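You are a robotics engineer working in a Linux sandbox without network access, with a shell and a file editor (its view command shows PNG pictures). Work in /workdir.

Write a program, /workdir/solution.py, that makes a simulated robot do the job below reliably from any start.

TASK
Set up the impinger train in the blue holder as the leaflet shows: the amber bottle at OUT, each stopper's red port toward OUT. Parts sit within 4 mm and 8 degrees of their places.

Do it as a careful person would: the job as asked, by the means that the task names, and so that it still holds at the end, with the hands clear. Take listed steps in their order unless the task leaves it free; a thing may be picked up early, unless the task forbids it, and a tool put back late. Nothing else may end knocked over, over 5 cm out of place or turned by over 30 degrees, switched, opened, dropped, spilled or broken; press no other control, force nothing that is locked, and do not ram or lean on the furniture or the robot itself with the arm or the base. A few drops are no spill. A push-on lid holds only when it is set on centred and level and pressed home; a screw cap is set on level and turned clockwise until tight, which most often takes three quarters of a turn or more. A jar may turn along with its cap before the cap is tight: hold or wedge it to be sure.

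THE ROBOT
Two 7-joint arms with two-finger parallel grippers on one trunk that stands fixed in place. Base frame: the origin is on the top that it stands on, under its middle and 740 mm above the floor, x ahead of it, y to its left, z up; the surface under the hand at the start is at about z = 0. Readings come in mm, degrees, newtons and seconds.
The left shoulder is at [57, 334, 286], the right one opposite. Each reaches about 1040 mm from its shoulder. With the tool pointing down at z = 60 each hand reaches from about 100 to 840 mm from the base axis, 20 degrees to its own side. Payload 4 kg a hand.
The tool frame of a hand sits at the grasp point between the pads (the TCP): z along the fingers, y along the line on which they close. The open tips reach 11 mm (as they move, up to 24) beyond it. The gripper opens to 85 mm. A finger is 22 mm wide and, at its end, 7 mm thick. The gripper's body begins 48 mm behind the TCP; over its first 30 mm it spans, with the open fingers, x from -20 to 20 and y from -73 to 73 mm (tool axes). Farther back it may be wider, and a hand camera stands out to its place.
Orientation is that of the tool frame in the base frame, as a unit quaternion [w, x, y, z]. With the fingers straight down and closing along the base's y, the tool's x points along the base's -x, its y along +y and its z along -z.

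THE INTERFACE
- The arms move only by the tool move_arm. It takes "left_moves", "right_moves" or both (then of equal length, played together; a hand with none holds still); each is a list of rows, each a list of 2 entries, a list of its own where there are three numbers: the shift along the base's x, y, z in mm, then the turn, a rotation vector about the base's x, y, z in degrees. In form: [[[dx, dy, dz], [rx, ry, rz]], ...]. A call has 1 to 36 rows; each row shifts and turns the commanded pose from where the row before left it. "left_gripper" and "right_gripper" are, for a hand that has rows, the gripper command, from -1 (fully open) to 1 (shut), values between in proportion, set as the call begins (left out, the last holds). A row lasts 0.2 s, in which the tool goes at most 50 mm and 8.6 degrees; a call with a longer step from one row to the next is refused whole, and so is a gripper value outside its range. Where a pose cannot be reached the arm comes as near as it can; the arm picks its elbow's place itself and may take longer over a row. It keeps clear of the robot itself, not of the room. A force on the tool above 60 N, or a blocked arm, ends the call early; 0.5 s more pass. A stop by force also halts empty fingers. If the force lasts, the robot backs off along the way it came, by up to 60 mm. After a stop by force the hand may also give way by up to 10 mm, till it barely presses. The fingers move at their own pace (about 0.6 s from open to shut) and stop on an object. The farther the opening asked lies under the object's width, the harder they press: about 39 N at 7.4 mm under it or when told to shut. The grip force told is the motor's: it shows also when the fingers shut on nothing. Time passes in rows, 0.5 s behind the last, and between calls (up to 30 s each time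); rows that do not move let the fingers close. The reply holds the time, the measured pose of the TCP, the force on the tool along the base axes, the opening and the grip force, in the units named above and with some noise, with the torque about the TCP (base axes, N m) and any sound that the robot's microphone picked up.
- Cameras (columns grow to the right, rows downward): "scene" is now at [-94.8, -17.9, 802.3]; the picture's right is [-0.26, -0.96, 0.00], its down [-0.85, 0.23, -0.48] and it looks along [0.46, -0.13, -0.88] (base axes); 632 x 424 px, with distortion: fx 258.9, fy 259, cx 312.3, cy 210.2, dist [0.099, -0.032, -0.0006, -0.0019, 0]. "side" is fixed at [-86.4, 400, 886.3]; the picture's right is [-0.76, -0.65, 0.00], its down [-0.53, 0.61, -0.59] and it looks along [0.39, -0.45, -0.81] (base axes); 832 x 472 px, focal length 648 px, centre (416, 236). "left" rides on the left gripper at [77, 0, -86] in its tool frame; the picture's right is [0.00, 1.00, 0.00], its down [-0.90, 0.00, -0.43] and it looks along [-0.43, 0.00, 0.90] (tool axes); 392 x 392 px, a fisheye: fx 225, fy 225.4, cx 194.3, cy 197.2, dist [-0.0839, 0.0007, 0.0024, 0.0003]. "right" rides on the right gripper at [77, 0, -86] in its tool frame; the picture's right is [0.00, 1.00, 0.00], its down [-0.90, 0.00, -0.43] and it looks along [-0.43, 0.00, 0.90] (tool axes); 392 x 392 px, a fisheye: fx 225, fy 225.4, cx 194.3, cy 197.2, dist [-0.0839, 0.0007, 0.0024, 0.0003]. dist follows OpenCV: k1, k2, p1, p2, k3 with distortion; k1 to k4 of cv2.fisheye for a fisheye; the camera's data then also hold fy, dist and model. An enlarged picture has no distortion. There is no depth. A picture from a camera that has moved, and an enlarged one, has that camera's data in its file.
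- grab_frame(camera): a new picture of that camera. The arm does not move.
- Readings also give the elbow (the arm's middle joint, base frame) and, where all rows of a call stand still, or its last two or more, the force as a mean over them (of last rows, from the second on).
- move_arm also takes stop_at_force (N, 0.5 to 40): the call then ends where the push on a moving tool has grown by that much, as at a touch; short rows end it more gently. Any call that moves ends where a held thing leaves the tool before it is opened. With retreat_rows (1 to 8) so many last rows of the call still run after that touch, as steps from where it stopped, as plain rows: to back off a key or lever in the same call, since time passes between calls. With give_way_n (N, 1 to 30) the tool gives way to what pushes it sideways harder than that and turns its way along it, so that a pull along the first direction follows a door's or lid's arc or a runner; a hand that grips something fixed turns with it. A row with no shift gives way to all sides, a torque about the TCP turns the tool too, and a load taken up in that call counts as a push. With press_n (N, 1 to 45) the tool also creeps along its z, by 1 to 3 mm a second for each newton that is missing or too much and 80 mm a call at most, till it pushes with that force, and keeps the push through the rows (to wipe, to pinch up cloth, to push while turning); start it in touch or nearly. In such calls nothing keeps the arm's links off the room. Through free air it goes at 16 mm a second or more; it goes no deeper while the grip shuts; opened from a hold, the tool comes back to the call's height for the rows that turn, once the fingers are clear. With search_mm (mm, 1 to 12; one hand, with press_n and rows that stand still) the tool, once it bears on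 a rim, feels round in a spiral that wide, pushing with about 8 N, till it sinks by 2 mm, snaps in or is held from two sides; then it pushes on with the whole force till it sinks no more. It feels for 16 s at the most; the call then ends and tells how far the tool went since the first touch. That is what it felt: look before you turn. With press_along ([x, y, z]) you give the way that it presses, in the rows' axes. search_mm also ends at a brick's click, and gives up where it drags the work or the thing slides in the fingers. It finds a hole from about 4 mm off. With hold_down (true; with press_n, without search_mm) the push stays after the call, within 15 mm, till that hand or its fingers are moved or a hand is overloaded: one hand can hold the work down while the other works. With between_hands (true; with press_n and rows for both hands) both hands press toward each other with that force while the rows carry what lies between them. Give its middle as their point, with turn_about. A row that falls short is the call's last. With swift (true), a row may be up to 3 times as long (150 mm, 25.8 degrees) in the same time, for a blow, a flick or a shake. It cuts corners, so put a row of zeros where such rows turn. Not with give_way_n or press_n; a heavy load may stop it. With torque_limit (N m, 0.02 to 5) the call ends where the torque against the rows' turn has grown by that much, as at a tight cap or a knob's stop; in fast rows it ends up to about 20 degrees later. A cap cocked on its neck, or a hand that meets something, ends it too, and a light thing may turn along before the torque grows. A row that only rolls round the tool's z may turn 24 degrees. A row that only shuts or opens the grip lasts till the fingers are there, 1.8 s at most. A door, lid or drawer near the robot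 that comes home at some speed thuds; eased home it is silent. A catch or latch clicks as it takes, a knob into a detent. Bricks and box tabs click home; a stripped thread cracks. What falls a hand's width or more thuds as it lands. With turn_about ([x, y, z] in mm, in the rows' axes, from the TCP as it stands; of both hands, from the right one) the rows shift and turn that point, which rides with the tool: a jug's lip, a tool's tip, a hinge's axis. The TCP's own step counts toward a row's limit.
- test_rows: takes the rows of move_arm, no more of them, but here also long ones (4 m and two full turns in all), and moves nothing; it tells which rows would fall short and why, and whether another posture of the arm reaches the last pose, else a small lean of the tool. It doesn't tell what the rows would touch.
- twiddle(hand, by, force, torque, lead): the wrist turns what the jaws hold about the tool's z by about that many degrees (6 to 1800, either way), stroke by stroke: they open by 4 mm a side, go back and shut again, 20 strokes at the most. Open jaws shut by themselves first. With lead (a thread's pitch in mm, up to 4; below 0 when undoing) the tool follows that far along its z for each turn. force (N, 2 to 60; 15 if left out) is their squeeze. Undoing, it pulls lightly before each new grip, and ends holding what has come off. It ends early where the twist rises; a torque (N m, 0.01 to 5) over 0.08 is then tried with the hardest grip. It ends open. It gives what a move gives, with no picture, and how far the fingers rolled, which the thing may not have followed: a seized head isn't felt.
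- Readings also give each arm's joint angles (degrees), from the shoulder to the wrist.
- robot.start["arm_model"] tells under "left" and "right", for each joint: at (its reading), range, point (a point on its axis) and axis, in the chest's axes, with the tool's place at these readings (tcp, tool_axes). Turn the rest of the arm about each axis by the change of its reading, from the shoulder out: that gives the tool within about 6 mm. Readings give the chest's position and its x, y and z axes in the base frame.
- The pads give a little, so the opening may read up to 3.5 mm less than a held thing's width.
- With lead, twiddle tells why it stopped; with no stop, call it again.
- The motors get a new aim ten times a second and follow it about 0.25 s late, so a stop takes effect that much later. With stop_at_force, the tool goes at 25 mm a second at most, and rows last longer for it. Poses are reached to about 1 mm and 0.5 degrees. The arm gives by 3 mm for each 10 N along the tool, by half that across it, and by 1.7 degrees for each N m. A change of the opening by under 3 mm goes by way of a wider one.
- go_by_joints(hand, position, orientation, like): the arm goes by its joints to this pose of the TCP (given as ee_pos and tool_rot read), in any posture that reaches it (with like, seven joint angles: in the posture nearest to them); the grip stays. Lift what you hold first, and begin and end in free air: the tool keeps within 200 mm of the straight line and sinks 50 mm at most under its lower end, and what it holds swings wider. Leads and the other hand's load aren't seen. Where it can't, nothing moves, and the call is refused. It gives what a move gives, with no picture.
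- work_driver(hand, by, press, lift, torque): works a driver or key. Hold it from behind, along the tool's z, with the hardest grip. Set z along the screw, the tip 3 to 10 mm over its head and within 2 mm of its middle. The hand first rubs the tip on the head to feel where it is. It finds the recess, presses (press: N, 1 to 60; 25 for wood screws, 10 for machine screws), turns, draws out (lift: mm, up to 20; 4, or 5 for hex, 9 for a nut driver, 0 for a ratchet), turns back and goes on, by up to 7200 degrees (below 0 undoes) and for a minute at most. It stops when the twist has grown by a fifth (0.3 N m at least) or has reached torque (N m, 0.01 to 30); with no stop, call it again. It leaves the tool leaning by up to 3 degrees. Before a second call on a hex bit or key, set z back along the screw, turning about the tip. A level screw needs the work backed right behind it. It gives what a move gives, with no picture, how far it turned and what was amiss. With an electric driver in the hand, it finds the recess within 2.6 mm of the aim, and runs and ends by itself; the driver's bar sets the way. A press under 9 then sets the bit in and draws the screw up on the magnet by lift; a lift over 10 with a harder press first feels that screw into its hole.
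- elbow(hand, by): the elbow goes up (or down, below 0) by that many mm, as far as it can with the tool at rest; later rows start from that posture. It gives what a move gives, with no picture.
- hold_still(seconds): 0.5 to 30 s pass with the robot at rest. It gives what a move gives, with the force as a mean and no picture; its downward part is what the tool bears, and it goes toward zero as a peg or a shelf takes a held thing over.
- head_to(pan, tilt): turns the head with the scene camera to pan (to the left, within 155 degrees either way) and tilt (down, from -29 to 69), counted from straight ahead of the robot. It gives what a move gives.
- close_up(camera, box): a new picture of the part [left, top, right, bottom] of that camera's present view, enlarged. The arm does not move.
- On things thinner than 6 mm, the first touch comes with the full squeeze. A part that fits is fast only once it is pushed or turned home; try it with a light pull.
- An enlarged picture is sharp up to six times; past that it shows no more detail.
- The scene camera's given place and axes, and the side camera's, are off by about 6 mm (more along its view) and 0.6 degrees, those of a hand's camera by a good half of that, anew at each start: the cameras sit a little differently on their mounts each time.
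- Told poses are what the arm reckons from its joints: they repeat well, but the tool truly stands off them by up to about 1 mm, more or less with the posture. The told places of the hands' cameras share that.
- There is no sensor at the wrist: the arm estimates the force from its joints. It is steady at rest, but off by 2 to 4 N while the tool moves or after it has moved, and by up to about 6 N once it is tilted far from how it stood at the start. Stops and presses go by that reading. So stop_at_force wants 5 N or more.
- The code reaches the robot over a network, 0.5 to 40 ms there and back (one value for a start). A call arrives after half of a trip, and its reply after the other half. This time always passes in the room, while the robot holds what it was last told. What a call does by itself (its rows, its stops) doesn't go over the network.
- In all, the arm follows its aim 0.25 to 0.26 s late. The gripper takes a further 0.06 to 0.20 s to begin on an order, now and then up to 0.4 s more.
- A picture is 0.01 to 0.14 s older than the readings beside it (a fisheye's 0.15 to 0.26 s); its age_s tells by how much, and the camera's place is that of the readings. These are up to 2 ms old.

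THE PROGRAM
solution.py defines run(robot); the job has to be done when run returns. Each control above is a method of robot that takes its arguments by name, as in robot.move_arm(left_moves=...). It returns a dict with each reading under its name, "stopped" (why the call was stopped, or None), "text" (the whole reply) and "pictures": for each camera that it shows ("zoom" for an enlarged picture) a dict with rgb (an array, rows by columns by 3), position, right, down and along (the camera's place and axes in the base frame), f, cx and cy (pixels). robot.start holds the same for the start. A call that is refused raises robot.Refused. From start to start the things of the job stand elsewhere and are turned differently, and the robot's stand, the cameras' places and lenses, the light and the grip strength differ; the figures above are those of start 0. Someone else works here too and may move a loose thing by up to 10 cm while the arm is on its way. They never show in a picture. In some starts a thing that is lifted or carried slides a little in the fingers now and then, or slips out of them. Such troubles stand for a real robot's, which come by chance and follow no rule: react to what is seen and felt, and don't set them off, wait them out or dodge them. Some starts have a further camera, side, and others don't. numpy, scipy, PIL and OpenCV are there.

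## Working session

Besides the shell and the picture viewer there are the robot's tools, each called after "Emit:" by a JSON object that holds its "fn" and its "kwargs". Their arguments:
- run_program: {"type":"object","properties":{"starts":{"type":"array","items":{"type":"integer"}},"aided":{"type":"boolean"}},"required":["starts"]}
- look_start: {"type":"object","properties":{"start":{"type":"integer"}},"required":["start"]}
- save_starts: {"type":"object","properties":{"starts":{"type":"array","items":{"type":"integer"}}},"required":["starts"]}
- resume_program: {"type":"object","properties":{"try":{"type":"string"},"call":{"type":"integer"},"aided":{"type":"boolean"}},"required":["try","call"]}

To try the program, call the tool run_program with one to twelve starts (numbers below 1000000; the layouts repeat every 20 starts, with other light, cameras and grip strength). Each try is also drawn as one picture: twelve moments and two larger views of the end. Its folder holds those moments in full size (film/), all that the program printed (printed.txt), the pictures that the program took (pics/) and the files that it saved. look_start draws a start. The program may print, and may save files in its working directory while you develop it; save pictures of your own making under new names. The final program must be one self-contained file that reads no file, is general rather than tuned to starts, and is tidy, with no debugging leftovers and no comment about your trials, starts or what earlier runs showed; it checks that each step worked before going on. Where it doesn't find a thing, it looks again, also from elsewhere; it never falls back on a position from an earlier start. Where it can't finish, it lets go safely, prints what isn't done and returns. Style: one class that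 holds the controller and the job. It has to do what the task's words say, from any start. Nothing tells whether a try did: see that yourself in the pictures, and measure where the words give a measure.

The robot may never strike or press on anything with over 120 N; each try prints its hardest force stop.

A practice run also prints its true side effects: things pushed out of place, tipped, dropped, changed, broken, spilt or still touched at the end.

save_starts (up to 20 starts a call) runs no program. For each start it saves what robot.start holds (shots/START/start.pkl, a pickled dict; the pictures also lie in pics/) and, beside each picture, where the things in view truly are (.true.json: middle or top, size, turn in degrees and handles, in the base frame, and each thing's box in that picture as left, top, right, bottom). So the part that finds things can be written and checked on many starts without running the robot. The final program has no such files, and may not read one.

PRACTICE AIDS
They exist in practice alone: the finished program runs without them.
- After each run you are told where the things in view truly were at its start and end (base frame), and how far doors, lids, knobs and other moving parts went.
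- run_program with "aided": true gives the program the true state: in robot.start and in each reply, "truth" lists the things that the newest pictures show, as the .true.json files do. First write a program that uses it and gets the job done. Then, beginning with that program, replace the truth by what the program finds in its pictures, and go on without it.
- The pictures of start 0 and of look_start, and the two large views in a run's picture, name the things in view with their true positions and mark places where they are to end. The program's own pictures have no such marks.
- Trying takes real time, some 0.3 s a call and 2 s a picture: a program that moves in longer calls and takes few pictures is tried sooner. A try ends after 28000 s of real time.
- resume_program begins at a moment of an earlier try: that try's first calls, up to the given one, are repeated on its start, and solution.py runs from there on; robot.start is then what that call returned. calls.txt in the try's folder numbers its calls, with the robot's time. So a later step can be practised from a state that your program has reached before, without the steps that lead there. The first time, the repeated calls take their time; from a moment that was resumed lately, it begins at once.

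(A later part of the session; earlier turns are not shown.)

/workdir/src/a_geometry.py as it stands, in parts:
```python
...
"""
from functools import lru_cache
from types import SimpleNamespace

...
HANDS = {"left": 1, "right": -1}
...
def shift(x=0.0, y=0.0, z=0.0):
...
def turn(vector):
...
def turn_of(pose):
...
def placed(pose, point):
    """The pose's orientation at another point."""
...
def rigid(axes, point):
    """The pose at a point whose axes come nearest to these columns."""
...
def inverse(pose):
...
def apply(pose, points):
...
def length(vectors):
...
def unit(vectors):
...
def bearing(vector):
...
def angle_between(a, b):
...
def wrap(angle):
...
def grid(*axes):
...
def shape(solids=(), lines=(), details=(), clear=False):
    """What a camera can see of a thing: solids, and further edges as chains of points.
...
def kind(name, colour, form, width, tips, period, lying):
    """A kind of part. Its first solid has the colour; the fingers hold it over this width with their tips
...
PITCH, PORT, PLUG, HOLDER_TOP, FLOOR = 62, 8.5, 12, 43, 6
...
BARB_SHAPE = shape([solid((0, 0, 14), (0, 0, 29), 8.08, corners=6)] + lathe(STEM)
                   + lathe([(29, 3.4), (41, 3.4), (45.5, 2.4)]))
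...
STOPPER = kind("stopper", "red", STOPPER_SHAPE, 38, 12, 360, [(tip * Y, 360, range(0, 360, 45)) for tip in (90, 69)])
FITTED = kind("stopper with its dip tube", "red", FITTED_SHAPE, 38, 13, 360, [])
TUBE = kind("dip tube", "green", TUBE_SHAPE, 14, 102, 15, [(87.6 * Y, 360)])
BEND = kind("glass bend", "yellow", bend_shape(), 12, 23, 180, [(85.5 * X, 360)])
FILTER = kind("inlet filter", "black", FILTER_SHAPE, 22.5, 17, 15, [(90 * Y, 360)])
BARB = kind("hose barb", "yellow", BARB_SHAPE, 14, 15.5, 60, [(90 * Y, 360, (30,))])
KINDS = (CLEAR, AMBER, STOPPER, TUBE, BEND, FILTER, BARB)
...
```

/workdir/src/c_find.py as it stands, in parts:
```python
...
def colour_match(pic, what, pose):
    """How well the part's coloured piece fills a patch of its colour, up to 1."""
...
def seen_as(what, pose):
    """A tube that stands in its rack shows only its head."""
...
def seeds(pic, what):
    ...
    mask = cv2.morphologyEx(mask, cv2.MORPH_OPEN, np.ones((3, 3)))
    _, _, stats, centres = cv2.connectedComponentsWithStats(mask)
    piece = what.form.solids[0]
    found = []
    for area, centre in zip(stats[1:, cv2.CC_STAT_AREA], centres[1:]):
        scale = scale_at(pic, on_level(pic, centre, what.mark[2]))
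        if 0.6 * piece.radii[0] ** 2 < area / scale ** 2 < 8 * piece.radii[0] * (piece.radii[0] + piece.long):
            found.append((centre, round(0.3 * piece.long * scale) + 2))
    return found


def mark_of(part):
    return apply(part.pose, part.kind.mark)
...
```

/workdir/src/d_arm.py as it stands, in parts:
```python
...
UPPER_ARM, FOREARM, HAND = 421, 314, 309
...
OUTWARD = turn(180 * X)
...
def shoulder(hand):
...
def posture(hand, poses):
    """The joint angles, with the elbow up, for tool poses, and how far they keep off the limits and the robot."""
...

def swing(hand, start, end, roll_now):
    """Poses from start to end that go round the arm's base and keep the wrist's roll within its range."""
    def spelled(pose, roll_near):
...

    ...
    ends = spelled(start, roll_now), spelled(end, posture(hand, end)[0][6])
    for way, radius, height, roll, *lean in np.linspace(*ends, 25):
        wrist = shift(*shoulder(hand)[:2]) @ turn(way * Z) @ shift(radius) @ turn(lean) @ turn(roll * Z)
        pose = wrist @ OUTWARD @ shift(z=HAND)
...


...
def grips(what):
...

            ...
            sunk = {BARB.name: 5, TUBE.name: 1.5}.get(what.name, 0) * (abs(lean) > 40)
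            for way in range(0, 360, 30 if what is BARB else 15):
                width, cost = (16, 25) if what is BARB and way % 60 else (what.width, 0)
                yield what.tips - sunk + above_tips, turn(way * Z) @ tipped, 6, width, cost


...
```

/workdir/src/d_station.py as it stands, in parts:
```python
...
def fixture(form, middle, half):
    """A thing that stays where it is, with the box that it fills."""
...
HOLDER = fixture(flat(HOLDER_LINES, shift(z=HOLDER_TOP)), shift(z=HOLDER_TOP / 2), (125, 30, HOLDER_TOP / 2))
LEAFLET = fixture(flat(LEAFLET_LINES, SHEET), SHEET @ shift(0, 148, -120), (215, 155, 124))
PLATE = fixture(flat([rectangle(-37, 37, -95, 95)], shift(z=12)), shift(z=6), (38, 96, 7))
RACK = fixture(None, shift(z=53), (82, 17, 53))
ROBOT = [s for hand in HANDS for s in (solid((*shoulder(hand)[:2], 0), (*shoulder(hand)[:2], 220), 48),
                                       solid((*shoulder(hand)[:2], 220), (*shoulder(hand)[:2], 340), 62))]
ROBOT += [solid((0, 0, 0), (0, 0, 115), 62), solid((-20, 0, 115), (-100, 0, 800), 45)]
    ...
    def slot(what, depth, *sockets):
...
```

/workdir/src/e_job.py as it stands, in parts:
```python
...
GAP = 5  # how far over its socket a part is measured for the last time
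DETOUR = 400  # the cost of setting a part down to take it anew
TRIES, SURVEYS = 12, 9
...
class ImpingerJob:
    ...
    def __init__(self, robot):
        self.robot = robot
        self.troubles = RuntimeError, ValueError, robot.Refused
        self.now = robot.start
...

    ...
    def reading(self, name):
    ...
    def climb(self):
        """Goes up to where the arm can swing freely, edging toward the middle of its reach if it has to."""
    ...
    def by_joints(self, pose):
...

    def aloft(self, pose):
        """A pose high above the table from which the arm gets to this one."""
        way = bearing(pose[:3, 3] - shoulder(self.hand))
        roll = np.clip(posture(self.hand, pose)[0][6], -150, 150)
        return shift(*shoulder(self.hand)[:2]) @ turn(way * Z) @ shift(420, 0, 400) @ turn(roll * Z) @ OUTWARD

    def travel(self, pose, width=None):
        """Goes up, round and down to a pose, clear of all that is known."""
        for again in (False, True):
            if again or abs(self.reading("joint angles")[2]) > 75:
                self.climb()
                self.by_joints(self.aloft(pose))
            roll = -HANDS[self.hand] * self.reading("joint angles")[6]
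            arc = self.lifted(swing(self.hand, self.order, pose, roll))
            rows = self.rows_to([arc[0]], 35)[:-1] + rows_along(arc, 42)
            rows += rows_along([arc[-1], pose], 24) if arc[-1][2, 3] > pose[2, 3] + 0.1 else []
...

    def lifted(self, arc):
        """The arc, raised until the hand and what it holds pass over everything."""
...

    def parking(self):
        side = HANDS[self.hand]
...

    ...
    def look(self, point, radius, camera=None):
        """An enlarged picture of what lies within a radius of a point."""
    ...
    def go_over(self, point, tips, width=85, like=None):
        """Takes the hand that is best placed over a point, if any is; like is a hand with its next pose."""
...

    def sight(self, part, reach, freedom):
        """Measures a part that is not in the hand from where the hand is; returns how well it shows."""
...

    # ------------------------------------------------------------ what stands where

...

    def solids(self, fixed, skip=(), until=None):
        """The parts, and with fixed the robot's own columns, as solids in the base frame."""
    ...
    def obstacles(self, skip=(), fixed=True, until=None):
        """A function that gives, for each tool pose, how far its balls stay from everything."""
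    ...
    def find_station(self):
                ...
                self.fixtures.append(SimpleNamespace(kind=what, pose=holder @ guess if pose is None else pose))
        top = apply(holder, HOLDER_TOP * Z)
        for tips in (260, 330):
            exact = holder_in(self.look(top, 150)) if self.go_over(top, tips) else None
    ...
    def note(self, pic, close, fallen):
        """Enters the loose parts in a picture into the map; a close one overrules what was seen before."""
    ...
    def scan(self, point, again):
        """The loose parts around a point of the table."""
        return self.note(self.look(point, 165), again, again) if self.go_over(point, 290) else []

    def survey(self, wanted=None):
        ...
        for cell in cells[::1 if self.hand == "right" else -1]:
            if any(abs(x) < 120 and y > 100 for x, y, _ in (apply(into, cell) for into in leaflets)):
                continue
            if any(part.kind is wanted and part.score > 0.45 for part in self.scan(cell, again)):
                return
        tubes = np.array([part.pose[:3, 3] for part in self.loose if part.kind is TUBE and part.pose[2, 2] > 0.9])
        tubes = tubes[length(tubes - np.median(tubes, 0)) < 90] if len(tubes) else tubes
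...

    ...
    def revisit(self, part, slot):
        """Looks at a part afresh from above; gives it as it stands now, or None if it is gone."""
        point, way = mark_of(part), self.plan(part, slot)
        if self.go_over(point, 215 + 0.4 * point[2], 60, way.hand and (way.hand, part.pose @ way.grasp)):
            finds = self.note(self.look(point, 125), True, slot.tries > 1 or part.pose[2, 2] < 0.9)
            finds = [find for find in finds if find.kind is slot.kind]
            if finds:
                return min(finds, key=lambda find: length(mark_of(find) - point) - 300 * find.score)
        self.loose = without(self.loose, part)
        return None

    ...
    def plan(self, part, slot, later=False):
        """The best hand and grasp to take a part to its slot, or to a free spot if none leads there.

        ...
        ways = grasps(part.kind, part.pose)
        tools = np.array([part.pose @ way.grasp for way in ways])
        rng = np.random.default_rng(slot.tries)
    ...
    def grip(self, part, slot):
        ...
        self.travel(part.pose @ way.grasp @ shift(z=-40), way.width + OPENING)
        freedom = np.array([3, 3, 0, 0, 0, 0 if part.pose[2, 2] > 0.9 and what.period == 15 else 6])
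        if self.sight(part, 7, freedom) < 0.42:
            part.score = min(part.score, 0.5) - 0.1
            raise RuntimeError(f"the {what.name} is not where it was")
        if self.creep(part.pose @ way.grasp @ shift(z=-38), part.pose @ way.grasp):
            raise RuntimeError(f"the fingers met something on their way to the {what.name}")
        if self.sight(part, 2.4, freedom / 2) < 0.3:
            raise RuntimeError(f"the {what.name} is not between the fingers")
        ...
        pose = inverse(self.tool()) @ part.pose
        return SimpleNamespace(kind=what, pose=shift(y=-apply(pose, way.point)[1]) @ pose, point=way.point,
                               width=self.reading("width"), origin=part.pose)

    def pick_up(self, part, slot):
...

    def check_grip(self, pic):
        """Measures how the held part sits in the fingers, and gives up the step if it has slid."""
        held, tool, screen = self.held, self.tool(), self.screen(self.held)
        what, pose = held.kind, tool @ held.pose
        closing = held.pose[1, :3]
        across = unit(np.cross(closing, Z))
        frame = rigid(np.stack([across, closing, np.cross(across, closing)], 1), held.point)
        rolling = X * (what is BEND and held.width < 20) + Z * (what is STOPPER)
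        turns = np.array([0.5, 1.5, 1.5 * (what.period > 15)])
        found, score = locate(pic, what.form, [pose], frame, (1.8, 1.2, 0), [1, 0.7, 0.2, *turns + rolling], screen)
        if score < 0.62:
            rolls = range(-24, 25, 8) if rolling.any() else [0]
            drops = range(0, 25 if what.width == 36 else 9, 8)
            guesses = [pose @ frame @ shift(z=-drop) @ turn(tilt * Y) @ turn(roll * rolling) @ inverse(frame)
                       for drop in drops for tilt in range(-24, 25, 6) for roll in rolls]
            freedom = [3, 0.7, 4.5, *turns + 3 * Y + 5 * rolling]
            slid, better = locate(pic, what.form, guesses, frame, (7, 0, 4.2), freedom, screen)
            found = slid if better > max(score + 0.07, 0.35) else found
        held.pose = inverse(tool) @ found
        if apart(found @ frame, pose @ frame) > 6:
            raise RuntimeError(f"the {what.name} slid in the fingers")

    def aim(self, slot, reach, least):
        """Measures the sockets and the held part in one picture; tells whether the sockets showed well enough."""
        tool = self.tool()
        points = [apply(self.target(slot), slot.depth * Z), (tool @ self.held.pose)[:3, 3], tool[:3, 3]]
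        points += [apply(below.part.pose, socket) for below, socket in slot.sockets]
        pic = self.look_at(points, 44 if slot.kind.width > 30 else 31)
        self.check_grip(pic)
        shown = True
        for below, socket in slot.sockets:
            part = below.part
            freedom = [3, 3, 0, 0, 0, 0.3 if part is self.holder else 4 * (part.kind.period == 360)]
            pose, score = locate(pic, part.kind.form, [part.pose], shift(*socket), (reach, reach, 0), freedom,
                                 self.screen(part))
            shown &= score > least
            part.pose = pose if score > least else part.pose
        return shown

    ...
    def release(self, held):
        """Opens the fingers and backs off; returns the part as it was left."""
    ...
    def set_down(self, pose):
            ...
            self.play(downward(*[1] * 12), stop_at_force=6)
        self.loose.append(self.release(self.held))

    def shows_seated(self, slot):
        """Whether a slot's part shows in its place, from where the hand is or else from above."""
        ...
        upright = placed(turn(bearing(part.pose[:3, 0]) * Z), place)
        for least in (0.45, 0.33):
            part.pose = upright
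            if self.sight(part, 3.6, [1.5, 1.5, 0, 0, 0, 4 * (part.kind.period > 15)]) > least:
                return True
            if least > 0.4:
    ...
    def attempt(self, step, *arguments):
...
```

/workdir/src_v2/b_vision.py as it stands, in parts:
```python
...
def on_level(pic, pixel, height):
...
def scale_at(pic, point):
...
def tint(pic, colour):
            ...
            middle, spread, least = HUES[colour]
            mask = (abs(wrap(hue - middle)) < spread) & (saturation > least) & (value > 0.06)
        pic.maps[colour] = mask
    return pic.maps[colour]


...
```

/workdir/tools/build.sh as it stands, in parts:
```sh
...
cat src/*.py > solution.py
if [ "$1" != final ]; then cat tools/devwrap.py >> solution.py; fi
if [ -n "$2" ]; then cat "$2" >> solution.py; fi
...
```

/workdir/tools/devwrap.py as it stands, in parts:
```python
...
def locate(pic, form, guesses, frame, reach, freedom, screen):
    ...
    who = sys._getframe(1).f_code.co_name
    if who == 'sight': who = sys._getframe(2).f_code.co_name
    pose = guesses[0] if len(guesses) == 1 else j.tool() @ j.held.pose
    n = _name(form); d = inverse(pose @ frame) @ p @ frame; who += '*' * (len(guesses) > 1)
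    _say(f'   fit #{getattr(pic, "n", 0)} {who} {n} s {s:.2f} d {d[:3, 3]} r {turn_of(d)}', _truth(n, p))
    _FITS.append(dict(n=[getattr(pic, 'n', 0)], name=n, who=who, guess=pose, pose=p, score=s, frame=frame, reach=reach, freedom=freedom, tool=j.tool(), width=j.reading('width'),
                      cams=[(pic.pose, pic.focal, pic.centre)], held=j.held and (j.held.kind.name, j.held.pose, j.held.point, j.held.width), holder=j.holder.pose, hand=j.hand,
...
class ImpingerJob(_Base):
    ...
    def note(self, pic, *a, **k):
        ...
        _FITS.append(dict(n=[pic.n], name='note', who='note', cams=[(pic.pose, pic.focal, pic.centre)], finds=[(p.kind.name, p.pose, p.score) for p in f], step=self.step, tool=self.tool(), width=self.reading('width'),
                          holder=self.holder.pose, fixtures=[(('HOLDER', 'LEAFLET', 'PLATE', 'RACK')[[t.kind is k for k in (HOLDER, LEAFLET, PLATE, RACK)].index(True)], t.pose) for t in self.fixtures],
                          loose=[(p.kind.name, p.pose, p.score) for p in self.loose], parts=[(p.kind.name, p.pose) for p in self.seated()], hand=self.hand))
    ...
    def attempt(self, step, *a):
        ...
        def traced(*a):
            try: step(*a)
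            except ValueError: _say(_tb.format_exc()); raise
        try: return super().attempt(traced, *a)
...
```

View /workdir/tmp/a.png

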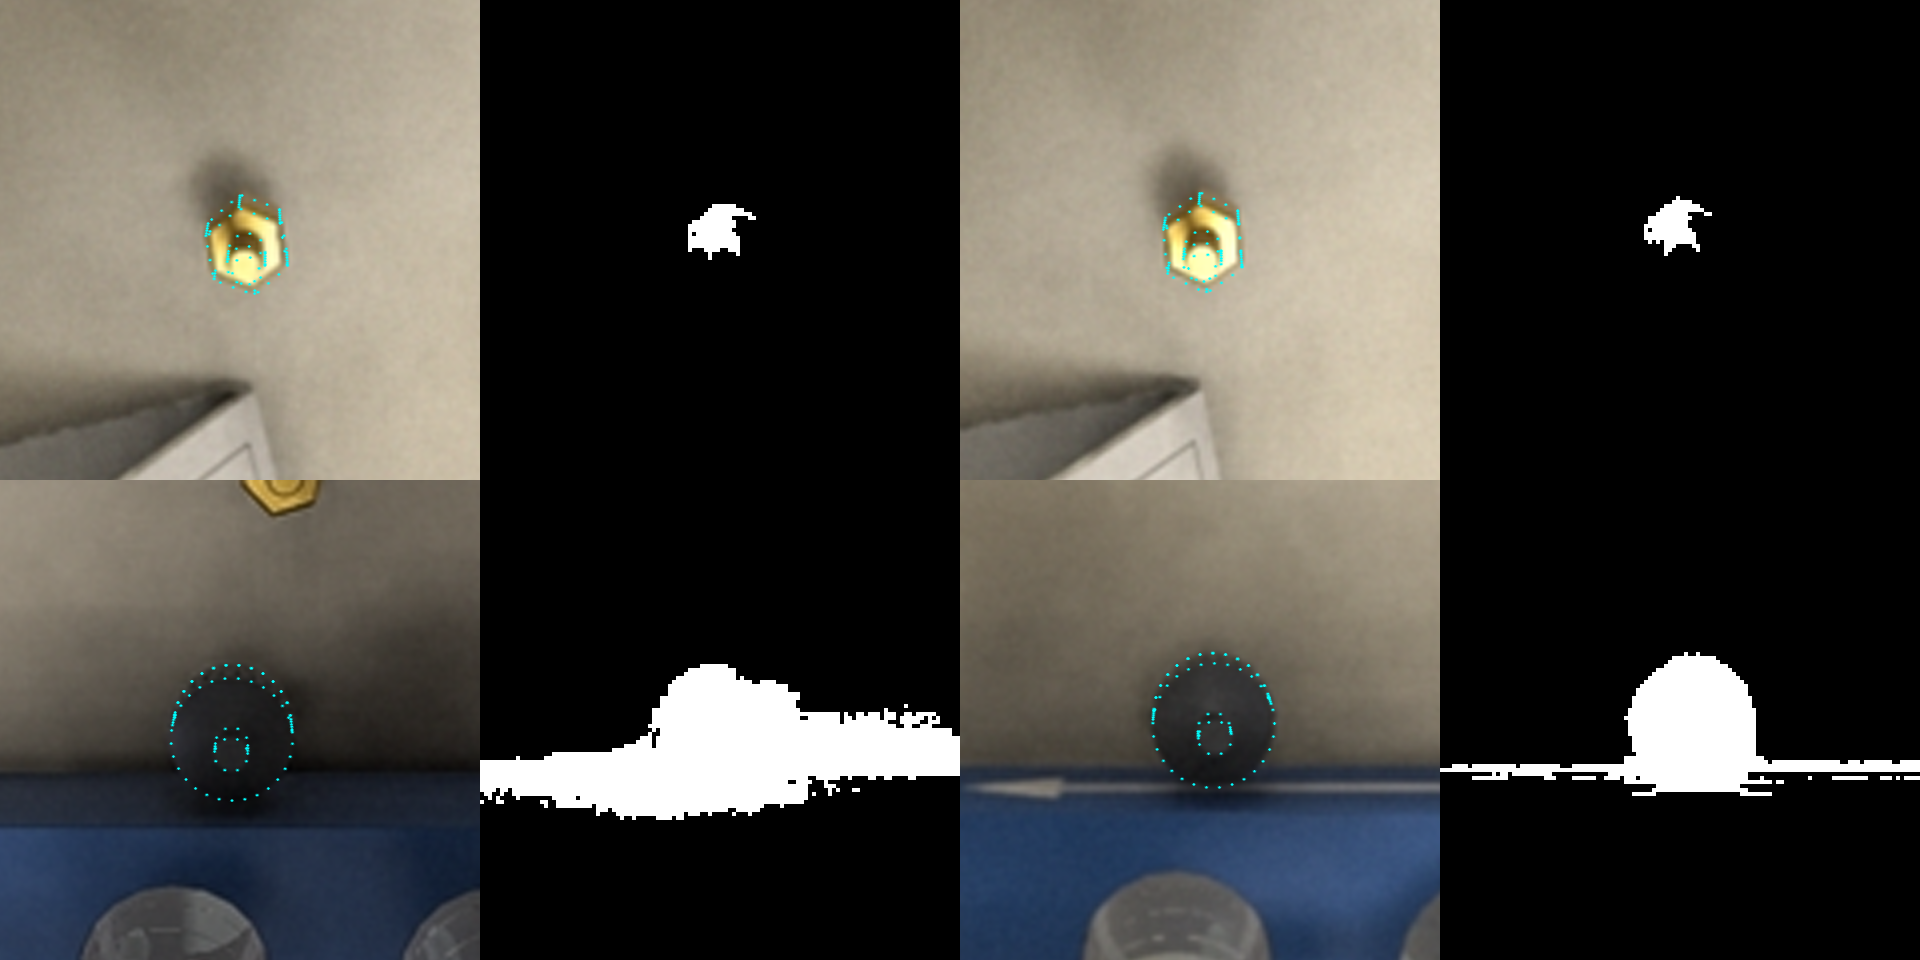

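```bash
cd /workdir && cp -r src src_v3 && python3 - <<'E'
import re
def sub(path, old, new, count=1):
    s=open(path).read()
    assert s.count(old)>=1, (path, old)
    assert count!=1 or s.count(old)==1, (path, old, s.count(old))
    open(path,'w').write(s.replace(old,new))
A,B,C,D,S,J=[f'src/{n}.py' for n in 'a_geometry b_vision c_find d_arm d_station e_job'.split()]
import glob
print(glob.glob('src/*'))
sub(A,'BARB = kind("hose barb", "yellow", BARB_SHAPE, 14, 15.5, 60, [(90 * Y, 360, (30,))])','BARB = kind("hose barb", "yellow", BARB_SHAPE, 16, 15.5, 60, [(90 * Y, 360, (15,))])')
sub(B,'''            mask = (abs(wrap(hue - middle)) < spread) & (saturation > least) & (value > 0.06)
''','''            mask = (abs(wrap(hue - middle)) < spread) & (saturation > least) & (value > 0.06)
        if colour == "yellow":
            mask |= (abs(hue - 52) < 12) & (saturation > 0.26) & (value > 0.94)  # brass glints
''')
sub(D,'''            for way in range(0, 360, 30 if what is BARB else 15):
                width, cost = (16, 25) if what is BARB and way % 60 else (what.width, 0)
                yield what.tips - sunk + above_tips, turn(way * Z) @ tipped, 6, width, cost
''','''            for way in range(0, 360, 15):
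                yield what.tips - sunk + above_tips, turn(way * Z) @ tipped, 6, what.width, 0
''')
sub(D,'''def swing(hand, start, end, roll_now):
    """Poses from start to end that go round the arm's base and keep the wrist's roll within its range."""''','''def swing(hand, start, end, roll_now, inward):
    """Poses from start to end that go round the arm's base, drawn inward, and keep the wrist's roll in range."""''')
sub(D,'''    for way, radius, height, roll, *lean in np.linspace(*ends, 25):
''','''    for angle, (way, radius, height, roll, *lean) in zip(np.linspace(0, np.pi, 25), np.linspace(*ends, 25)):
        radius -= np.clip(radius - 400, 0, inward * np.sin(angle))
''')
sub(S,'RACK = fixture(None, shift(z=53), (82, 17, 53))\n','RACK = fixture(None, shift(z=53), (82, 17, 53))\nWALL = fixture(None, shift(0, 720, 400), (2000, 300, 600))\n')
sub(C,'''    _, _, stats, centres = cv2.connectedComponentsWithStats(mask)
    piece = what.form.solids[0]
    found = []
    for area, centre in zip(stats[1:, cv2.CC_STAT_AREA], centres[1:]):
''','''    piece = what.form.solids[0]
    if what.colour == "black":  # it runs into shadows, so the thickest spots count instead of the middles
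        radius = piece.radii[0] * scale_at(pic, on_level(pic, np.array(mask.shape[::-1]) / 2, what.mark[2]))
        depth = cv2.GaussianBlur(cv2.distanceTransform(np.pad(mask, 1), cv2.DIST_L2, 5)[1:-1, 1:-1], (0, 0), 1.5)
        peaks = (depth == ndimage.maximum_filter(depth, 2 * round(radius) + 1)) & (abs(depth / radius - 1) < 0.6)
        return [(pixel, round(0.5 * radius) + 2) for pixel in np.argwhere(peaks)[:30, ::-1].astype(float)]
    _, _, stats, centres = cv2.connectedComponentsWithStats(mask)
    found = []
    for area, centre in zip(stats[1:, cv2.CC_STAT_AREA], centres[1:]):
''')
sub(J,'self.troubles = RuntimeError, ValueError, robot.Refused','self.troubles = RuntimeError, ValueError, LookupError, cv2.error, robot.Refused')
sub(J,'''    def aloft(self, pose):
        """A pose high above the table from which the arm gets to this one."""
        way = bearing(pose[:3, 3] - shoulder(self.hand))
        roll = np.clip(posture(self.hand, pose)[0][6], -150, 150)
        return shift(*shoulder(self.hand)[:2]) @ turn(way * Z) @ shift(420, 0, 400) @ turn(roll * Z) @ OUTWARD

    def travel(self, pose, width=None):
        """Goes up, round and down to a pose, clear of all that is known."""
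        for again in (False, True):
            if again or abs(self.reading("joint angles")[2]) > 75:
                self.climb()
                self.by_joints(self.aloft(pose))
            roll = -HANDS[self.hand] * self.reading("joint angles")[6]
            arc = self.lifted(swing(self.hand, self.order, pose, roll))
''','''    def aloft(self, pose, radius=420, roll=0):
        """A pose high above the table on the way from the arm's base to this one."""
        way = bearing(pose[:3, 3] - shoulder(self.hand))
        return shift(*shoulder(self.hand)[:2]) @ turn(way * Z) @ shift(radius, 0, 400) @ turn(roll * Z) @ OUTWARD

    def untwist(self, goal):
        """Brings the arm back to its plain posture with the elbow up, ready to go on to a goal."""
        self.climb()
        roll = np.clip(posture(self.hand, goal)[0][6], -150, 150)
        for way in ((self.order, 420, roll), (self.order, 420, 0), (self.order, FOREARM, 0), (goal, 420, roll)):
            with suppress(self.robot.Refused):
                return self.by_joints(self.aloft(*way))

    def travel(self, pose, width=None):
        """Goes up, round and down to a pose, clear of all that is known."""
        for again in (False, True):
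            if again or abs(self.reading("joint angles")[2]) > 70:
                self.untwist(pose)
            arc = self.route(pose)
''')
sub(A,'from functools import lru_cache\n','from contextlib import suppress\nfrom functools import lru_cache\n')
s=open(J).read()
a=s.index('    def lifted(self, arc):'); b=s.index('    def parking(self):')
s=s[:a]+'''    def route(self, pose):
        """An arc to above a pose, raised and drawn in until the hand and what it holds pass everything."""
        balls, gaps, ends = self.balls(self.hand), self.obstacles(fixed=False), np.array([self.order, pose])
        near = length((pose - self.order)[:2, 3]) < 110 and length(turn_of(pose @ inverse(self.order))) < 35
        wanted = min(20, gaps(ends, balls).min() - 1) if near else 20
        options = []
        for inward in (0, 80, 160):
            arc = swing(self.hand, *ends, -HANDS[self.hand] * self.reading("joint angles")[6], inward)
            hanging = -(arc[:, 2, :3] @ balls[:, :3].T - balls[:, 3]).min()
            for height in np.arange(min(ends[:, 2, 3].min() if near else 135 + hanging, 470), 480, 15):
                arc[:, 2, 3] = np.linspace(*np.maximum(ends[:, 2, 3], height), len(arc))
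                options.append((round(gaps(arc, balls).min()), arc.copy()))
                if options[-1][0] >= wanted:
                    return arc
        return max(options, key=lambda option: option[0])[1]

'''+s[b:]
a=s.index('    def sight(self, part'); b=s.index('    # ------------------------------------------------------------ what stands where')
s=s[:a]+'''    def sight(self, part, reach, freedom, turns=((0, 0, 0),)):
        """Measures a part that is not in the hand from where the hand is; returns how well it shows.

        The turns are tried first. They and the freedom count about level axes, x along a part that lies.
        """
        form = seen_as(part.kind, part.pose)
        corners = apply(part.pose, np.vstack([end for s in form.solids for end in s.ends]))
        middle = (corners.min(0) + corners.max(0)) / 2
        pic = self.look(middle, length(corners - middle).max() + 16)
        level = shift(*mark_of(part)) @ turn(bearing(part.pose[:3, 2]) * Z)
        guesses = [level @ turn(turned) @ inverse(level) @ part.pose for turned in turns]
        frame = inverse(part.pose) @ level
        part.pose, score = locate(pic, form, guesses, frame, (reach, reach, 0), freedom, self.screen(part))
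        return score

'''+s[b:]
open(J,'w').write(s)
sub(J,'''        top = apply(holder, HOLDER_TOP * Z)
''','''        self.fixtures.append(SimpleNamespace(kind=WALL, pose=holder))
        top = apply(holder, HOLDER_TOP * Z)
''')
sub(J,'''        """The loose parts around a point of the table."""
        return self.note(self.look(point, 165), again, again) if self.go_over(point, 290) else []
''','''        """Looks for loose parts around a point of the table."""
        if self.go_over(point, 290):
            self.note(self.look(point, 165), again, again)
''')
sub(J,'''            if any(abs(x) < 120 and y > 100 for x, y, _ in (apply(into, cell) for into in leaflets)):
                continue
            if any(part.kind is wanted and part.score > 0.45 for part in self.scan(cell, again)):
                return
''','''            covered = any(abs(x) < 120 and y > 100 for x, y, _ in (apply(into, cell) for into in leaflets))
            away = cell - self.holder.pose[:3, 3]
            if not covered and length(away) < 640 and away[0] < 380:
                self.attempt(self.scan, cell, again)
            if any(part.kind is wanted and part.score > 0.45 for part in self.loose):
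                return
''')
sub(J,'''        """Looks at a part afresh from above; gives it as it stands now, or None if it is gone."""
        point, way = mark_of(part), self.plan(part, slot)
        if self.go_over(point, 215 + 0.4 * point[2], 60, way.hand and (way.hand, part.pose @ way.grasp)):
            finds = self.note(self.look(point, 125), True, slot.tries > 1 or part.pose[2, 2] < 0.9)
            finds = [find for find in finds if find.kind is slot.kind]
            if finds:
                return min(finds, key=lambda find: length(mark_of(find) - point) - 300 * find.score)
''','''        """Looks at a part afresh from above, if need be twice; gives it as it stands now, or None if it is gone."""
        point, way = mark_of(part), self.plan(part, slot)
        like = way.hand and (way.hand, part.pose @ way.grasp)
        for aside in (0, 70)[:1 + (part.score > 0.38)]:
            away = aside * unit((point - self.holder.pose[:3, 3]) * [1, 1, 0])
            if self.go_over(point + away, 215 + 0.4 * point[2], 60, like):
                finds = self.note(self.look(point, 125), True, slot.tries > 1 or part.pose[2, 2] < 0.9)
                finds = [find for find in finds if find.kind is slot.kind]
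                if finds:
                    return min(finds, key=lambda find: length(mark_of(find) - point) - 300 * find.score)
''')
sub(J,'tools = np.array([part.pose @ way.grasp for way in ways])','tools = np.array([part.pose @ way.grasp for way in ways]).reshape(-1, 4, 4)')
sub(J,'''        freedom = np.array([3, 3, 0, 0, 0, 0 if part.pose[2, 2] > 0.9 and what.period == 15 else 6])
        if self.sight(part, 7, freedom) < 0.42:
            part.score = min(part.score, 0.5) - 0.1
            raise RuntimeError(f"the {what.name} is not where it was")
''','''        before, lying = part.pose, part.pose[2, 2] < 0.9
        spins = [0, -15, 15, 30][:4 if what is BARB else 1]
        turns = grid(spins, [0], [0, -5, 5]) if lying else grid([0], [0], spins)
        freedom = np.array([3, 3, 0, 4 * (lying and what is BARB), 0, 6 * (lying or what.period > 15)])
        if self.sight(part, 7, freedom, turns.reshape(-1, 3)) < 0.42:
            part.score = min(part.score, 0.5) - 0.1
            raise RuntimeError(f"the {what.name} is not where it was")
        if what is BARB:
            way.grasp = turn(-turn_of(inverse(before) @ part.pose)[2] * Z) @ way.grasp
''')
sub(J,'''        return SimpleNamespace(kind=what, pose=shift(y=-apply(pose, way.point)[1]) @ pose, point=way.point,
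                               width=self.reading("width"), origin=part.pose)
''','''        pose = shift(y=-apply(pose, way.point)[1]) @ pose
        return SimpleNamespace(kind=what, pose=pose, taken=pose, point=way.point, width=self.reading("width"),
                               origin=part.pose)
''')
s=open(J).read()
a=s.index('    def check_grip(self'); b=s.index('    def aim(self')
s=s[:a]+'''    def check_grip(self, pic):
        """Measures how the held part sits in the fingers, and gives up the step if it has slid.

        One picture tells little along the line of sight, so a shift along that line does not count as a slide.
        """
        held, tool, screen = self.held, self.tool(), self.screen(self.held)
        what, closing = held.kind, held.taken[1, :3]
        across = unit(np.cross(closing, Z))
        frame = rigid(np.stack([across, closing, np.cross(across, closing)], 1), held.point)
        taken = tool @ held.taken @ frame
        ray = unit(apply(inverse(taken), pic.eye))
        rolling = X * (what is BEND and held.width < 20) + Z * (what is STOPPER)
        turns = np.array([0.5, 1.5, 1.5 * (what.period > 15)])

        def fit(moves, reach, freedom):
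            guesses = [taken @ move @ inverse(frame) for move in moves]
            pose, score = locate(pic, what.form, guesses, frame, reach, freedom, screen)
            return inverse(tool) @ pose, score

        def fit_near(move):
            if abs(ray[2]) < FLAT:
                return fit([move], (0, 1.2, 1.8), [0.2, 0.7, 1, *turns - Y + rolling])
            return fit([move], (1.8, 1.2, 0), [1, 0.7, 0.2, *turns + rolling])

        held.pose, score = fit_near(np.eye(4))
        if score < 0.62:
            rolls = range(-24, 25, 8) if rolling.any() else [0]
            moves = [shift(z=-drop) @ turn(tilt * Y) @ turn(roll * rolling) for roll in rolls
                     for drop in range(0, 25 if what.width == 36 else 9, 8) for tilt in range(-24, 25, 6)]
            move = inverse(held.taken @ frame) @ fit(moves, (7, 0, 4.2), [3, 0.7, 4.5, *turns + 3 * Y + 5 * rolling])[0]
            moved, turned = (move @ frame)[:3, 3], turn_of(move @ frame)
            moved, turned = moved * (length(np.cross(moved, ray)) > 3), turned * (abs(turned) > (4, 7, 4))
            slid, better = fit_near(placed(turn(turned), moved))
            if better > max(score + 0.1, 0.35):
                held.pose = held.taken = slid
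                raise RuntimeError(f"the {what.name} slid in the fingers")

'''+s[b:]
open(J,'w').write(s)
sub(J,'''            freedom = [3, 3, 0, 0, 0, 0.3 if part is self.holder else 4 * (part.kind.period == 360)]
            pose, score = locate(pic, part.kind.form, [part.pose], shift(*socket), (reach, reach, 0), freedom,
                                 self.screen(part))
''','''            ray = unit(apply(inverse(part.pose), pic.eye) - socket)
            frame, steep = shift(*socket) @ turn(bearing(ray) * Z), ray[2] > FLAT
            freedom = [3 if steep else 0.2, 3, 0, 0, 0, 0.3 if part is self.holder else 4 * (part.kind.period == 360)]
            pose, score = locate(pic, part.kind.form, [part.pose], frame, (reach * steep, reach, 0), freedom,
                                 self.screen(part))
''')
sub(J,'DETOUR = 400','FLAT = 0.45  # the sine of the slope under which a view no longer tells how far away a thing stands\nDETOUR = 400')
sub(J,'''        self.loose.append(self.release(self.held))
''','''        self.loose.append(self.release(self.held))
        self.loose[-1].pose = pose
''')
sub(J,'''        for least in (0.45, 0.33):
            part.pose = upright
            if self.sight(part, 3.6, [1.5, 1.5, 0, 0, 0, 4 * (part.kind.period > 15)]) > least:
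''','''        lean = 5 * (slot.kind in (BEND, FILTER, BARB))
        turns = np.unique(lean * grid([-1, 0, 1], [-1, 0, 1], [0]).reshape(-1, 3), axis=0)
        for least in (0.45, 0.36):
            part.pose = upright
            if self.sight(part, 3.6, [1.5, 1.5, 0, lean / 4, lean / 4, 4 * (part.kind.period > 15)], turns) > least:
''')
E
grep -n "in (BEND" src/e_job.py; awk 'length>120' src/*.py
```

```text
['src/c_find.py', 'src/b_vision.py', 'src/a_geometry.py', 'src/d_station.py', 'src/d_arm.py', 'src/e_job.py']
705:        lean = 5 * (slot.kind in (BEND, FILTER, BARB))
```

```bash
cd /workdir && sed -i 's/lean = 5 \* (slot.kind in (BEND, FILTER, BARB))/lean = 5 * (slot.depth == PLUG and slot.kind is not STOPPER)/' src/e_job.py && cat > tools/t25.py <<'E'
exec(open('tools/fv.py').read().split("if __name__")[0])
from collections import defaultdict
def sight(pic,f,what,pose,reach,freedom,turns):
    part=SimpleNamespace(kind=what,pose=pose)
    level = shift(*mark_of(part)) @ turn(bearing(pose[:3, 2]) * Z)
    guesses = [level @ turn(t) @ inverse(level) @ pose for t in turns]
    return locate(pic, seen_as(what,pose), guesses, inverse(pose)@level, (reach, reach, 0), freedom, screen_of(f))
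S=defaultdict(list)
T=np.unique(5 * grid([-1, 0, 1], [-1, 0, 1], [0]).reshape(-1, 3), axis=0)
for run in sys.argv[1:]:
    for f in dev(run)['fits']:
        if f['name']=='note': continue
        n=f['n'][-1]
        if f['who']=='shows_seated':
            pic=picof(run,n); what=KN.get(f['name']) or {'head':TUBE,'fitted':FITTED}[f['name']]
            if what.name in ('glass bend','inlet filter','hose barb'):
                p,s=sight(pic,f,what,f['guess'],3.6,[1.5,1.5,0,1.25,1.25,4*(what.period>15)],T)
                S[what.name].append((s,colour_match(pic,what,p),angle_between(p[:3,2],Z)))
                if what is BARB: print(run,n,f"{f['score']:.2f} -> {s:.2f} colour {colour_match(pic,what,p):.2f} tilt {angle_between(p[:3,2],Z):.1f}")
            else:
                S[what.name].append((f['score'],colour_match(pic,what,f['pose']),0))
                if what is TUBE and int(f['step'].split()[0]) in (8,11):
                    for w,dx in ((FILTER,0),(BARB,17)):
                        g=placed(f['holder'],f['pose'][:3,3]+dx*f['holder'][:3,0]); g[2,3]=122
                        p,s=sight(pic,f,w,g,3.6,[1.5,1.5,0,1.25,1.25,4*(w.period>15)],T); S['no '+w.name].append((s,colour_match(pic,w,p),0))
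        if f['who']=='grip' and f['name']=='hose barb' and f['reach'][0]==7:
            pic=picof(run,n); lying=f['guess'][2,2]<.9; spins=[0,-15,15,30]; g=f['guess'].copy(); g[2,3]=7.8*lying
            turns = grid(spins, [0], [0, -5, 5]) if lying else grid([0], [0], spins)
            p,s=sight(pic,f,BARB,g,7,[3,3,0,4*lying,0,6],turns.reshape(-1,3))
            print(run,n,'grip',lying,f"{f['score']:.2f} -> {s:.2f}",turn_of(inverse(g)@p),(p-g)[:3,3])
for k in S: print(k,len(S[k]),np.percentile(S[k],[0,5,50,95,100],axis=0).T.round(2).tolist())
E
python3 tools/t25.py $(cd runs; ls -d 009_*)
```

```text
009_start10 327 grip False 0.62 -> 0.62 [-0.   -0.   -1.14] [ 1.87  0.74 -0.  ]
009_start10 340 0.64 -> 0.61 colour 0.91 tilt 1.2
009_start10 358 0.66 -> 0.64 colour 0.67 tilt 0.7
009_start13 451 grip False 0.57 -> 0.57 [ 0.   -0.   -2.73] [-1.43 -0.32 -0.  ]
009_start13 464 0.59 -> 0.62 colour 0.91 tilt 1.3
009_start13 485 0.63 -> 0.60 colour 0.72 tilt 0.8
009_start14 335 grip True 0.41 -> 0.66 [ 3.27 -2.44 11.19] [-2.62 -1.56 -0.03]
009_start14 341 grip True 0.42 -> 0.66 [ 3.8  -1.56 11.  ] [-2.67 -1.33  0.74]
009_start14 347 grip True 0.41 -> 0.65 [ 2.91 -2.23 10.84] [-2.73 -1.06 -0.05]
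009_start14 353 grip True 0.41 -> 0.66 [ 3.27 -1.33 10.93] [-2.11 -0.14  0.51]
009_start14 359 grip True 0.41 -> 0.65 [ 3.4  -2.   11.01] [-2.28 -1.41  0.14]
009_start14 365 grip True 0.41 -> 0.66 [ 3.53 -1.45 10.96] [-2.49 -0.62  0.64]
009_start14 371 grip True 0.42 -> 0.65 [ 3.48 -2.03 10.73] [-2.4  -0.95  0.15]
009_start14 408 0.57 -> 0.51 colour 0.81 tilt 1.9
009_start14 426 0.58 -> 0.58 colour 0.69 tilt 0.8
009_start15 340 grip False 0.60 -> 0.60 [-0.    0.    0.27] [-1.85 -0.88 -0.  ]
009_start15 352 0.63 -> 0.59 colour 0.93 tilt 1.1
009_start15 374 0.62 -> 0.62 colour 0.68 tilt 0.6
009_start16 346 grip False 0.61 -> 0.61 [-0.    0.    4.84] [-0.35 -0.58 -0.  ]
009_start16 362 0.17 -> 0.21 colour 0.00 tilt 8.7
009_start16 365 0.28 -> 0.32 colour 0.00 tilt 6.8
009_start16 415 grip True 0.55 -> 0.58 [0.02 0.   5.51] [ 0.72 -0.44  0.01]
009_start16 430 grip False 0.62 -> 0.62 [-0.   -0.   -0.52] [ 0.13  0.37 -0.  ]
009_start16 442 0.62 -> 0.60 colour 0.91 tilt 0.9
009_start16 461 0.64 -> 0.63 colour 0.70 tilt 0.3
009_start19 378 grip False 0.56 -> 0.56 [-0.   -0.    6.31] [ 0.28  0.33 -0.  ]
009_start19 390 0.63 -> 0.58 colour 0.93 tilt 0.6
009_start19 410 0.57 -> 0.58 colour 0.75 tilt 0.8
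009_start3 338 grip True 0.62 -> 0.67 [ 0.22 -0.12 -3.47] [-0.5  -0.41 -0.  ]
009_start3 358 grip True 0.61 -> 0.67 [-0.11  0.07 -3.72] [-0.17 -0.17  0.  ]
009_start3 370 0.53 -> 0.52 colour 0.76 tilt 6.8
009_start3 388 0.32 -> 0.58 colour 0.78 tilt 6.5
009_start3 390 0.30 -> 0.61 colour 0.76 tilt 6.9
009_start4 335 grip False 0.57 -> 0.57 [ 0.    0.   -0.65] [ 0.43  0.21 -0.  ]
009_start4 347 0.63 -> 0.59 colour 0.91 tilt 1.3
009_start4 365 0.58 -> 0.58 colour 0.63 tilt 0.9
clear bottle 36 [[0.57, 0.58, 0.68, 0.76, 0.77], [0.98, 1.0, 1.0, 1.0, 1.0], [0.0, 0.0, 0.0, 0.0, 0.0]]
amber bottle 12 [[0.75, 0.75, 0.79, 0.81, 0.81], [0.54, 0.57, 0.63, 0.67, 0.68], [0.0, 0.0, 0.0, 0.0, 0.0]]
stopper 49 [[0.59, 0.65, 0.73, 0.8, 0.83], [0.69, 0.86, 0.93, 0.96, 0.97], [0.0, 0.0, 0.0, 0.0, 0.0]]
dip tube 48 [[0.48, 0.54, 0.66, 0.72, 0.75], [0.46, 0.49, 0.53, 0.63, 0.65], [0.0, 0.0, 0.0, 0.0, 0.0]]
no inlet filter 24 [[0.13, 0.14, 0.26, 0.38, 0.38], [-0.72, -0.68, -0.5, -0.21, -0.2], [0.0, 0.0, 0.0, 0.0, 0.0]]
no hose barb 24 [[0.26, 0.26, 0.3, 0.33, 0.35], [0.0, 0.0, 0.0, 0.0, 0.0], [0.0, 0.0, 0.0, 0.0, 0.0]]
glass bend 58 [[0.46, 0.57, 0.61, 0.67, 0.7], [0.49, 0.77, 0.86, 0.92, 0.95], [0.05, 0.63, 2.67, 5.61, 6.91]]
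inlet filter 18 [[0.56, 0.61, 0.69, 0.77, 0.78], [0.88, 0.88, 0.91, 0.97, 0.97], [0.03, 0.08, 0.34, 0.93, 1.31]]
hose barb 19 [[0.21, 0.31, 0.59, 0.63, 0.64], [0.0, 0.0, 0.76, 0.93, 0.93], [0.32, 0.6, 1.08, 7.12, 8.66]]
stopper with its dip tube 32 [[0.48, 0.53, 0.66, 0.72, 0.76], [0.13, 0.15, 0.44, 0.54, 0.54], [0.0, 0.0, 0.0, 0.0, 0.0]]
```

```bash
cd /workdir && python3 - <<'E'
def sub(path, old, new, count=1):
    s=open(path).read()
    assert s.count(old)>=1, (path, old)
    assert count!=1 or s.count(old)==1, (path, old, s.count(old))
    open(path,'w').write(s.replace(old,new))
J='src/e_job.py'
s=open(J).read()
a=s.index('    def sight(self, part'); b=s.index('    # ------------------------------------------------------------ what stands where')
s=s[:a]+'''    def portrait(self, part):
        """A picture of a part that is not in the hand."""
        corners = apply(part.pose, np.vstack([end for s in seen_as(part.kind, part.pose).solids for end in s.ends]))
        middle = (corners.min(0) + corners.max(0)) / 2
        return self.look(middle, length(corners - middle).max() + 16)

    def sight(self, pic, part, reach, freedom, turns=((0, 0, 0),)):
        """Measures such a part; returns how well it shows.

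        The turns are tried first. They and the freedom count about level axes, x along a part that lies.
        """
        level = shift(*mark_of(part)) @ turn(bearing(part.pose[:3, 2]) * Z)
        guesses = [level @ turn(turned) @ inverse(level) @ part.pose for turned in turns]
        form, frame = seen_as(part.kind, part.pose), inverse(part.pose) @ level
        part.pose, score = locate(pic, form, guesses, frame, (reach, reach, 0), freedom, self.screen(part))
        return score

'''+s[b:]
open(J,'w').write(s)
sub(J,'self.sight(part, 7,','self.sight(self.portrait(part), part, 7,')
sub(J,'self.sight(part, 2.4,','self.sight(self.portrait(part), part, 2.4,')
sub(J,'''            if self.sight(part, 3.6, [1.5, 1.5, 0, lean / 4, lean / 4, 4 * (part.kind.period > 15)], turns) > least:
''','''            pic = self.portrait(part)
            score = self.sight(pic, part, 3.6, [1.5, 1.5, 0, lean / 4, lean / 4, 4 * (part.kind.period > 15)], turns)
            if score > least and (part.kind is FITTED or colour_match(pic, part.kind, part.pose) > 0.15):
''')
sub(J,'for least in (0.45, 0.36):','for least in (0.45, 0.33):')
sub('tools/devwrap.py',"(('HOLDER', 'LEAFLET', 'PLATE', 'RACK')[[t.kind is k for k in (HOLDER, LEAFLET, PLATE, RACK)]","(('HOLDER', 'LEAFLET', 'PLATE', 'RACK', 'WALL')[[t.kind is k for k in (HOLDER, LEAFLET, PLATE, RACK, WALL)]")
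sub('tools/devwrap.py',"""    if who == 'sight': who = sys._getframe(2).f_code.co_name
""","""    if who == 'sight': who = sys._getframe(2).f_code.co_name
    if who == 'fit': who = 'check_grip'
    wide = who == 'check_grip' and len(guesses) > 1
    if who == 'check_grip' and not wide and sys._getframe(2).f_code.co_name == 'fit_near' and 'move' in sys._getframe(3).f_locals: who = 'recheck'
""")
sub('tools/devwrap.py',"pose = guesses[0] if len(guesses) == 1 else j.tool() @ j.held.pose","pose = j.tool() @ j.held.taken if wide or who == 'recheck' else guesses[len(guesses) // 2 if who == 'shows_seated' else 0]")
sub('tools/devwrap.py',"who += '*' * (len(guesses) > 1)","who += '*' * wide")
sub('tools/devwrap.py',"    _say(f'   fit #","    if not wide and (who != 'recheck' or length(d[:3, 3]) > 3 or length(turn_of(d)) > 4): _say(f'   fit #")
sub('tools/devwrap.py',"except ValueError: _say","except (ValueError, LookupError, cv2.error): _say")
E
cat tools/t18.py; cat tools/t12.py | head -40
```

```text
# offline planning from a recorded map
exec(open('tools/fv.py').read().split("if __name__")[0])
KN['stopper with its dip tube']=FITTED
def mock(run,n):
    f=[f for f in dev(run)['fits'] if f['name']=='note' and f['n'][0]==n][0]
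    st=pickle.load(open('shots/0/start.pkl','rb')); j=ImpingerJob(SimpleNamespace(start=st,Refused=KeyError))
    j.fixtures=[SimpleNamespace(kind=globals()[a],pose=p) for a,p in f['fixtures']]; j.holder=j.fixtures[0]; j.slots=train(j.holder); j.hand=f['hand']
    j.loose=[SimpleNamespace(kind=KN[a],pose=p,score=s,misses=0) for a,p,s in f['loose'] if a!='clear bottle']
    parts=list(f['parts'])
    for s in j.slots:
        if s.kind is TUBE: s.done=True; continue
        if parts and (KN[parts[0][0]] is s.kind or (s.kind is STOPPER and KN[parts[0][0]] is FITTED)):
            a,p=parts.pop(0); s.part=SimpleNamespace(kind=KN[a],pose=p); s.done=True
    return j
def report(j,part,slot):
    t0=time.time(); w=j.plan(part,slot)
    if not w.hand: print(part.kind.name,part.pose[:3,3],'NONE',round(time.time()-t0,1)); return
    j.hand=w.hand; c,sp=j.way_in(w.hand,slot,w.grasp,w.width,j.obstacles([part])); T=part.pose@w.grasp
    print(part.kind.name,part.pose[:3,3],'up',part.pose[:3,2],w.hand,round(w.cost),'w',w.width,'tool z',T[:3,2],'lean',lean_of(T).round(),lean_of(w.grasp).round(),'slack',posture(w.hand,T)[1].round(),'way in',c,round(time.time()-t0,1),'s')
    if not np.isfinite(c):
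        old=j.loose; j.loose=without(j.loose,part); j.held=SimpleNamespace(kind=part.kind,pose=inverse(w.grasp),point=w.point,width=w.width,origin=part.pose); t0=time.time()
        p=j.free_spot(slot); j.held=None; print('   free spot',round(time.time()-t0,1),'s'); report(j,SimpleNamespace(kind=part.kind,pose=p,misses=0),slot); j.loose=old
if __name__=='__main__':
  for run,n in (('008_start3',332),('008_start5',359),('008_start19',385)):
    j=mock(run,n); slot=next(s for s in j.slots if not s.done); print(run,slot.kind.name)
    for part in j.loose:
        if part.kind is slot.kind: report(j,part,slot)
exec(open('tools/dev.py').read())
NM={'clear':CLEAR,'amber':AMBER,'stopper':STOPPER,'dip':TUBE,'bend':BEND,'filter':FILTER,'barb':BARB}
def mock(s):
    st=pickle.load(open(f'shots/{s}/start.pkl','rb')); j=ImpingerJob(SimpleNamespace(start=st,Refused=KeyError)); tr=truth0(s)
    tub=[t['centre'] for t in tr if t['name']=='dip tube']
    H=np.r_[np.mean(tub,0)[:2]-[30,370],0]
    j.holder=SimpleNamespace(kind=HOLDER,pose=shift(*H)@turn(-90*Z)); j.slots=train(j.holder)
    j.fixtures=[j.holder,SimpleNamespace(kind=LEAFLET,pose=j.holder.pose@shift(0,200)),SimpleNamespace(kind=PLATE,pose=j.holder.pose@shift(230,30)),SimpleNamespace(kind=RACK,pose=shift(*H+[30,370,0]))]
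    for t in tr:
        k=next((v for n,v in NM.items() if n in t['name']),None)
        if k:
            pose=shift(*t['centre'][:2],6*(k is TUBE))@turn(t['yaw']*Z)
            if t['tilt']>45: pose=shift(*t['centre'][:2])@turn(t['yaw']*Z)@k.rests[1][0]@shift(z=-20)
            j.loose.append(SimpleNamespace(kind=k,pose=pose,score=.8,misses=0))
    j.hand='right'
    return j
if __name__=='__main__':
  for s in map(int,sys.argv[1:]):
    j=mock(s); out=[]; t0=time.time()
    for slot in j.slots:
        P=[p for p in j.loose if p.kind is slot.kind]
        if not P: 
            out.append('?'); slot.part=SimpleNamespace(kind=slot.kind,pose=j.target(slot)); continue
        part,w=min([(p,j.plan(p,slot)) for p in P],key=lambda a:a[1].cost)
        if w.hand:
            j.hand=w.hand; c,sp=j.way_in(w.hand,slot,w.grasp,w.width,j.obstacles([part])); T=j.target(slot)@(sp)@w.grasp
            out.append(f"{slot.kind.name.split()[-1][:3]}:{w.hand[0]}{w.cost:.0f}/{angle_between((part.pose@w.grasp)[:3,2],-Z):.0f}@{bearing(T[:3,0]):.0f}{'' if np.isfinite(c) else ' SETDOWN'}")
            if not np.isfinite(c):
                j.loose=without(j.loose,part); j.held=SimpleNamespace(kind=part.kind,pose=inverse(w.grasp),point=w.point,width=w.width,origin=part.pose); t1=time.time()
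                p=j.free_spot(slot); j.held=None; w=j.plan(SimpleNamespace(kind=part.kind,pose=p,misses=0),slot); out.append(f"[{p[:3,3].round()} up {p[:3,2].round(1)} {w.hand} {w.cost:.0f} {time.time()-t1:.0f}s]")
        else: out.append(slot.kind.name+' NONE')
        j.loose=without(j.loose,part); slot.part=SimpleNamespace(kind=slot.kind,pose=j.target(slot))
    print(s,f'{time.time()-t0:.0f}s',' '.join(out))
```

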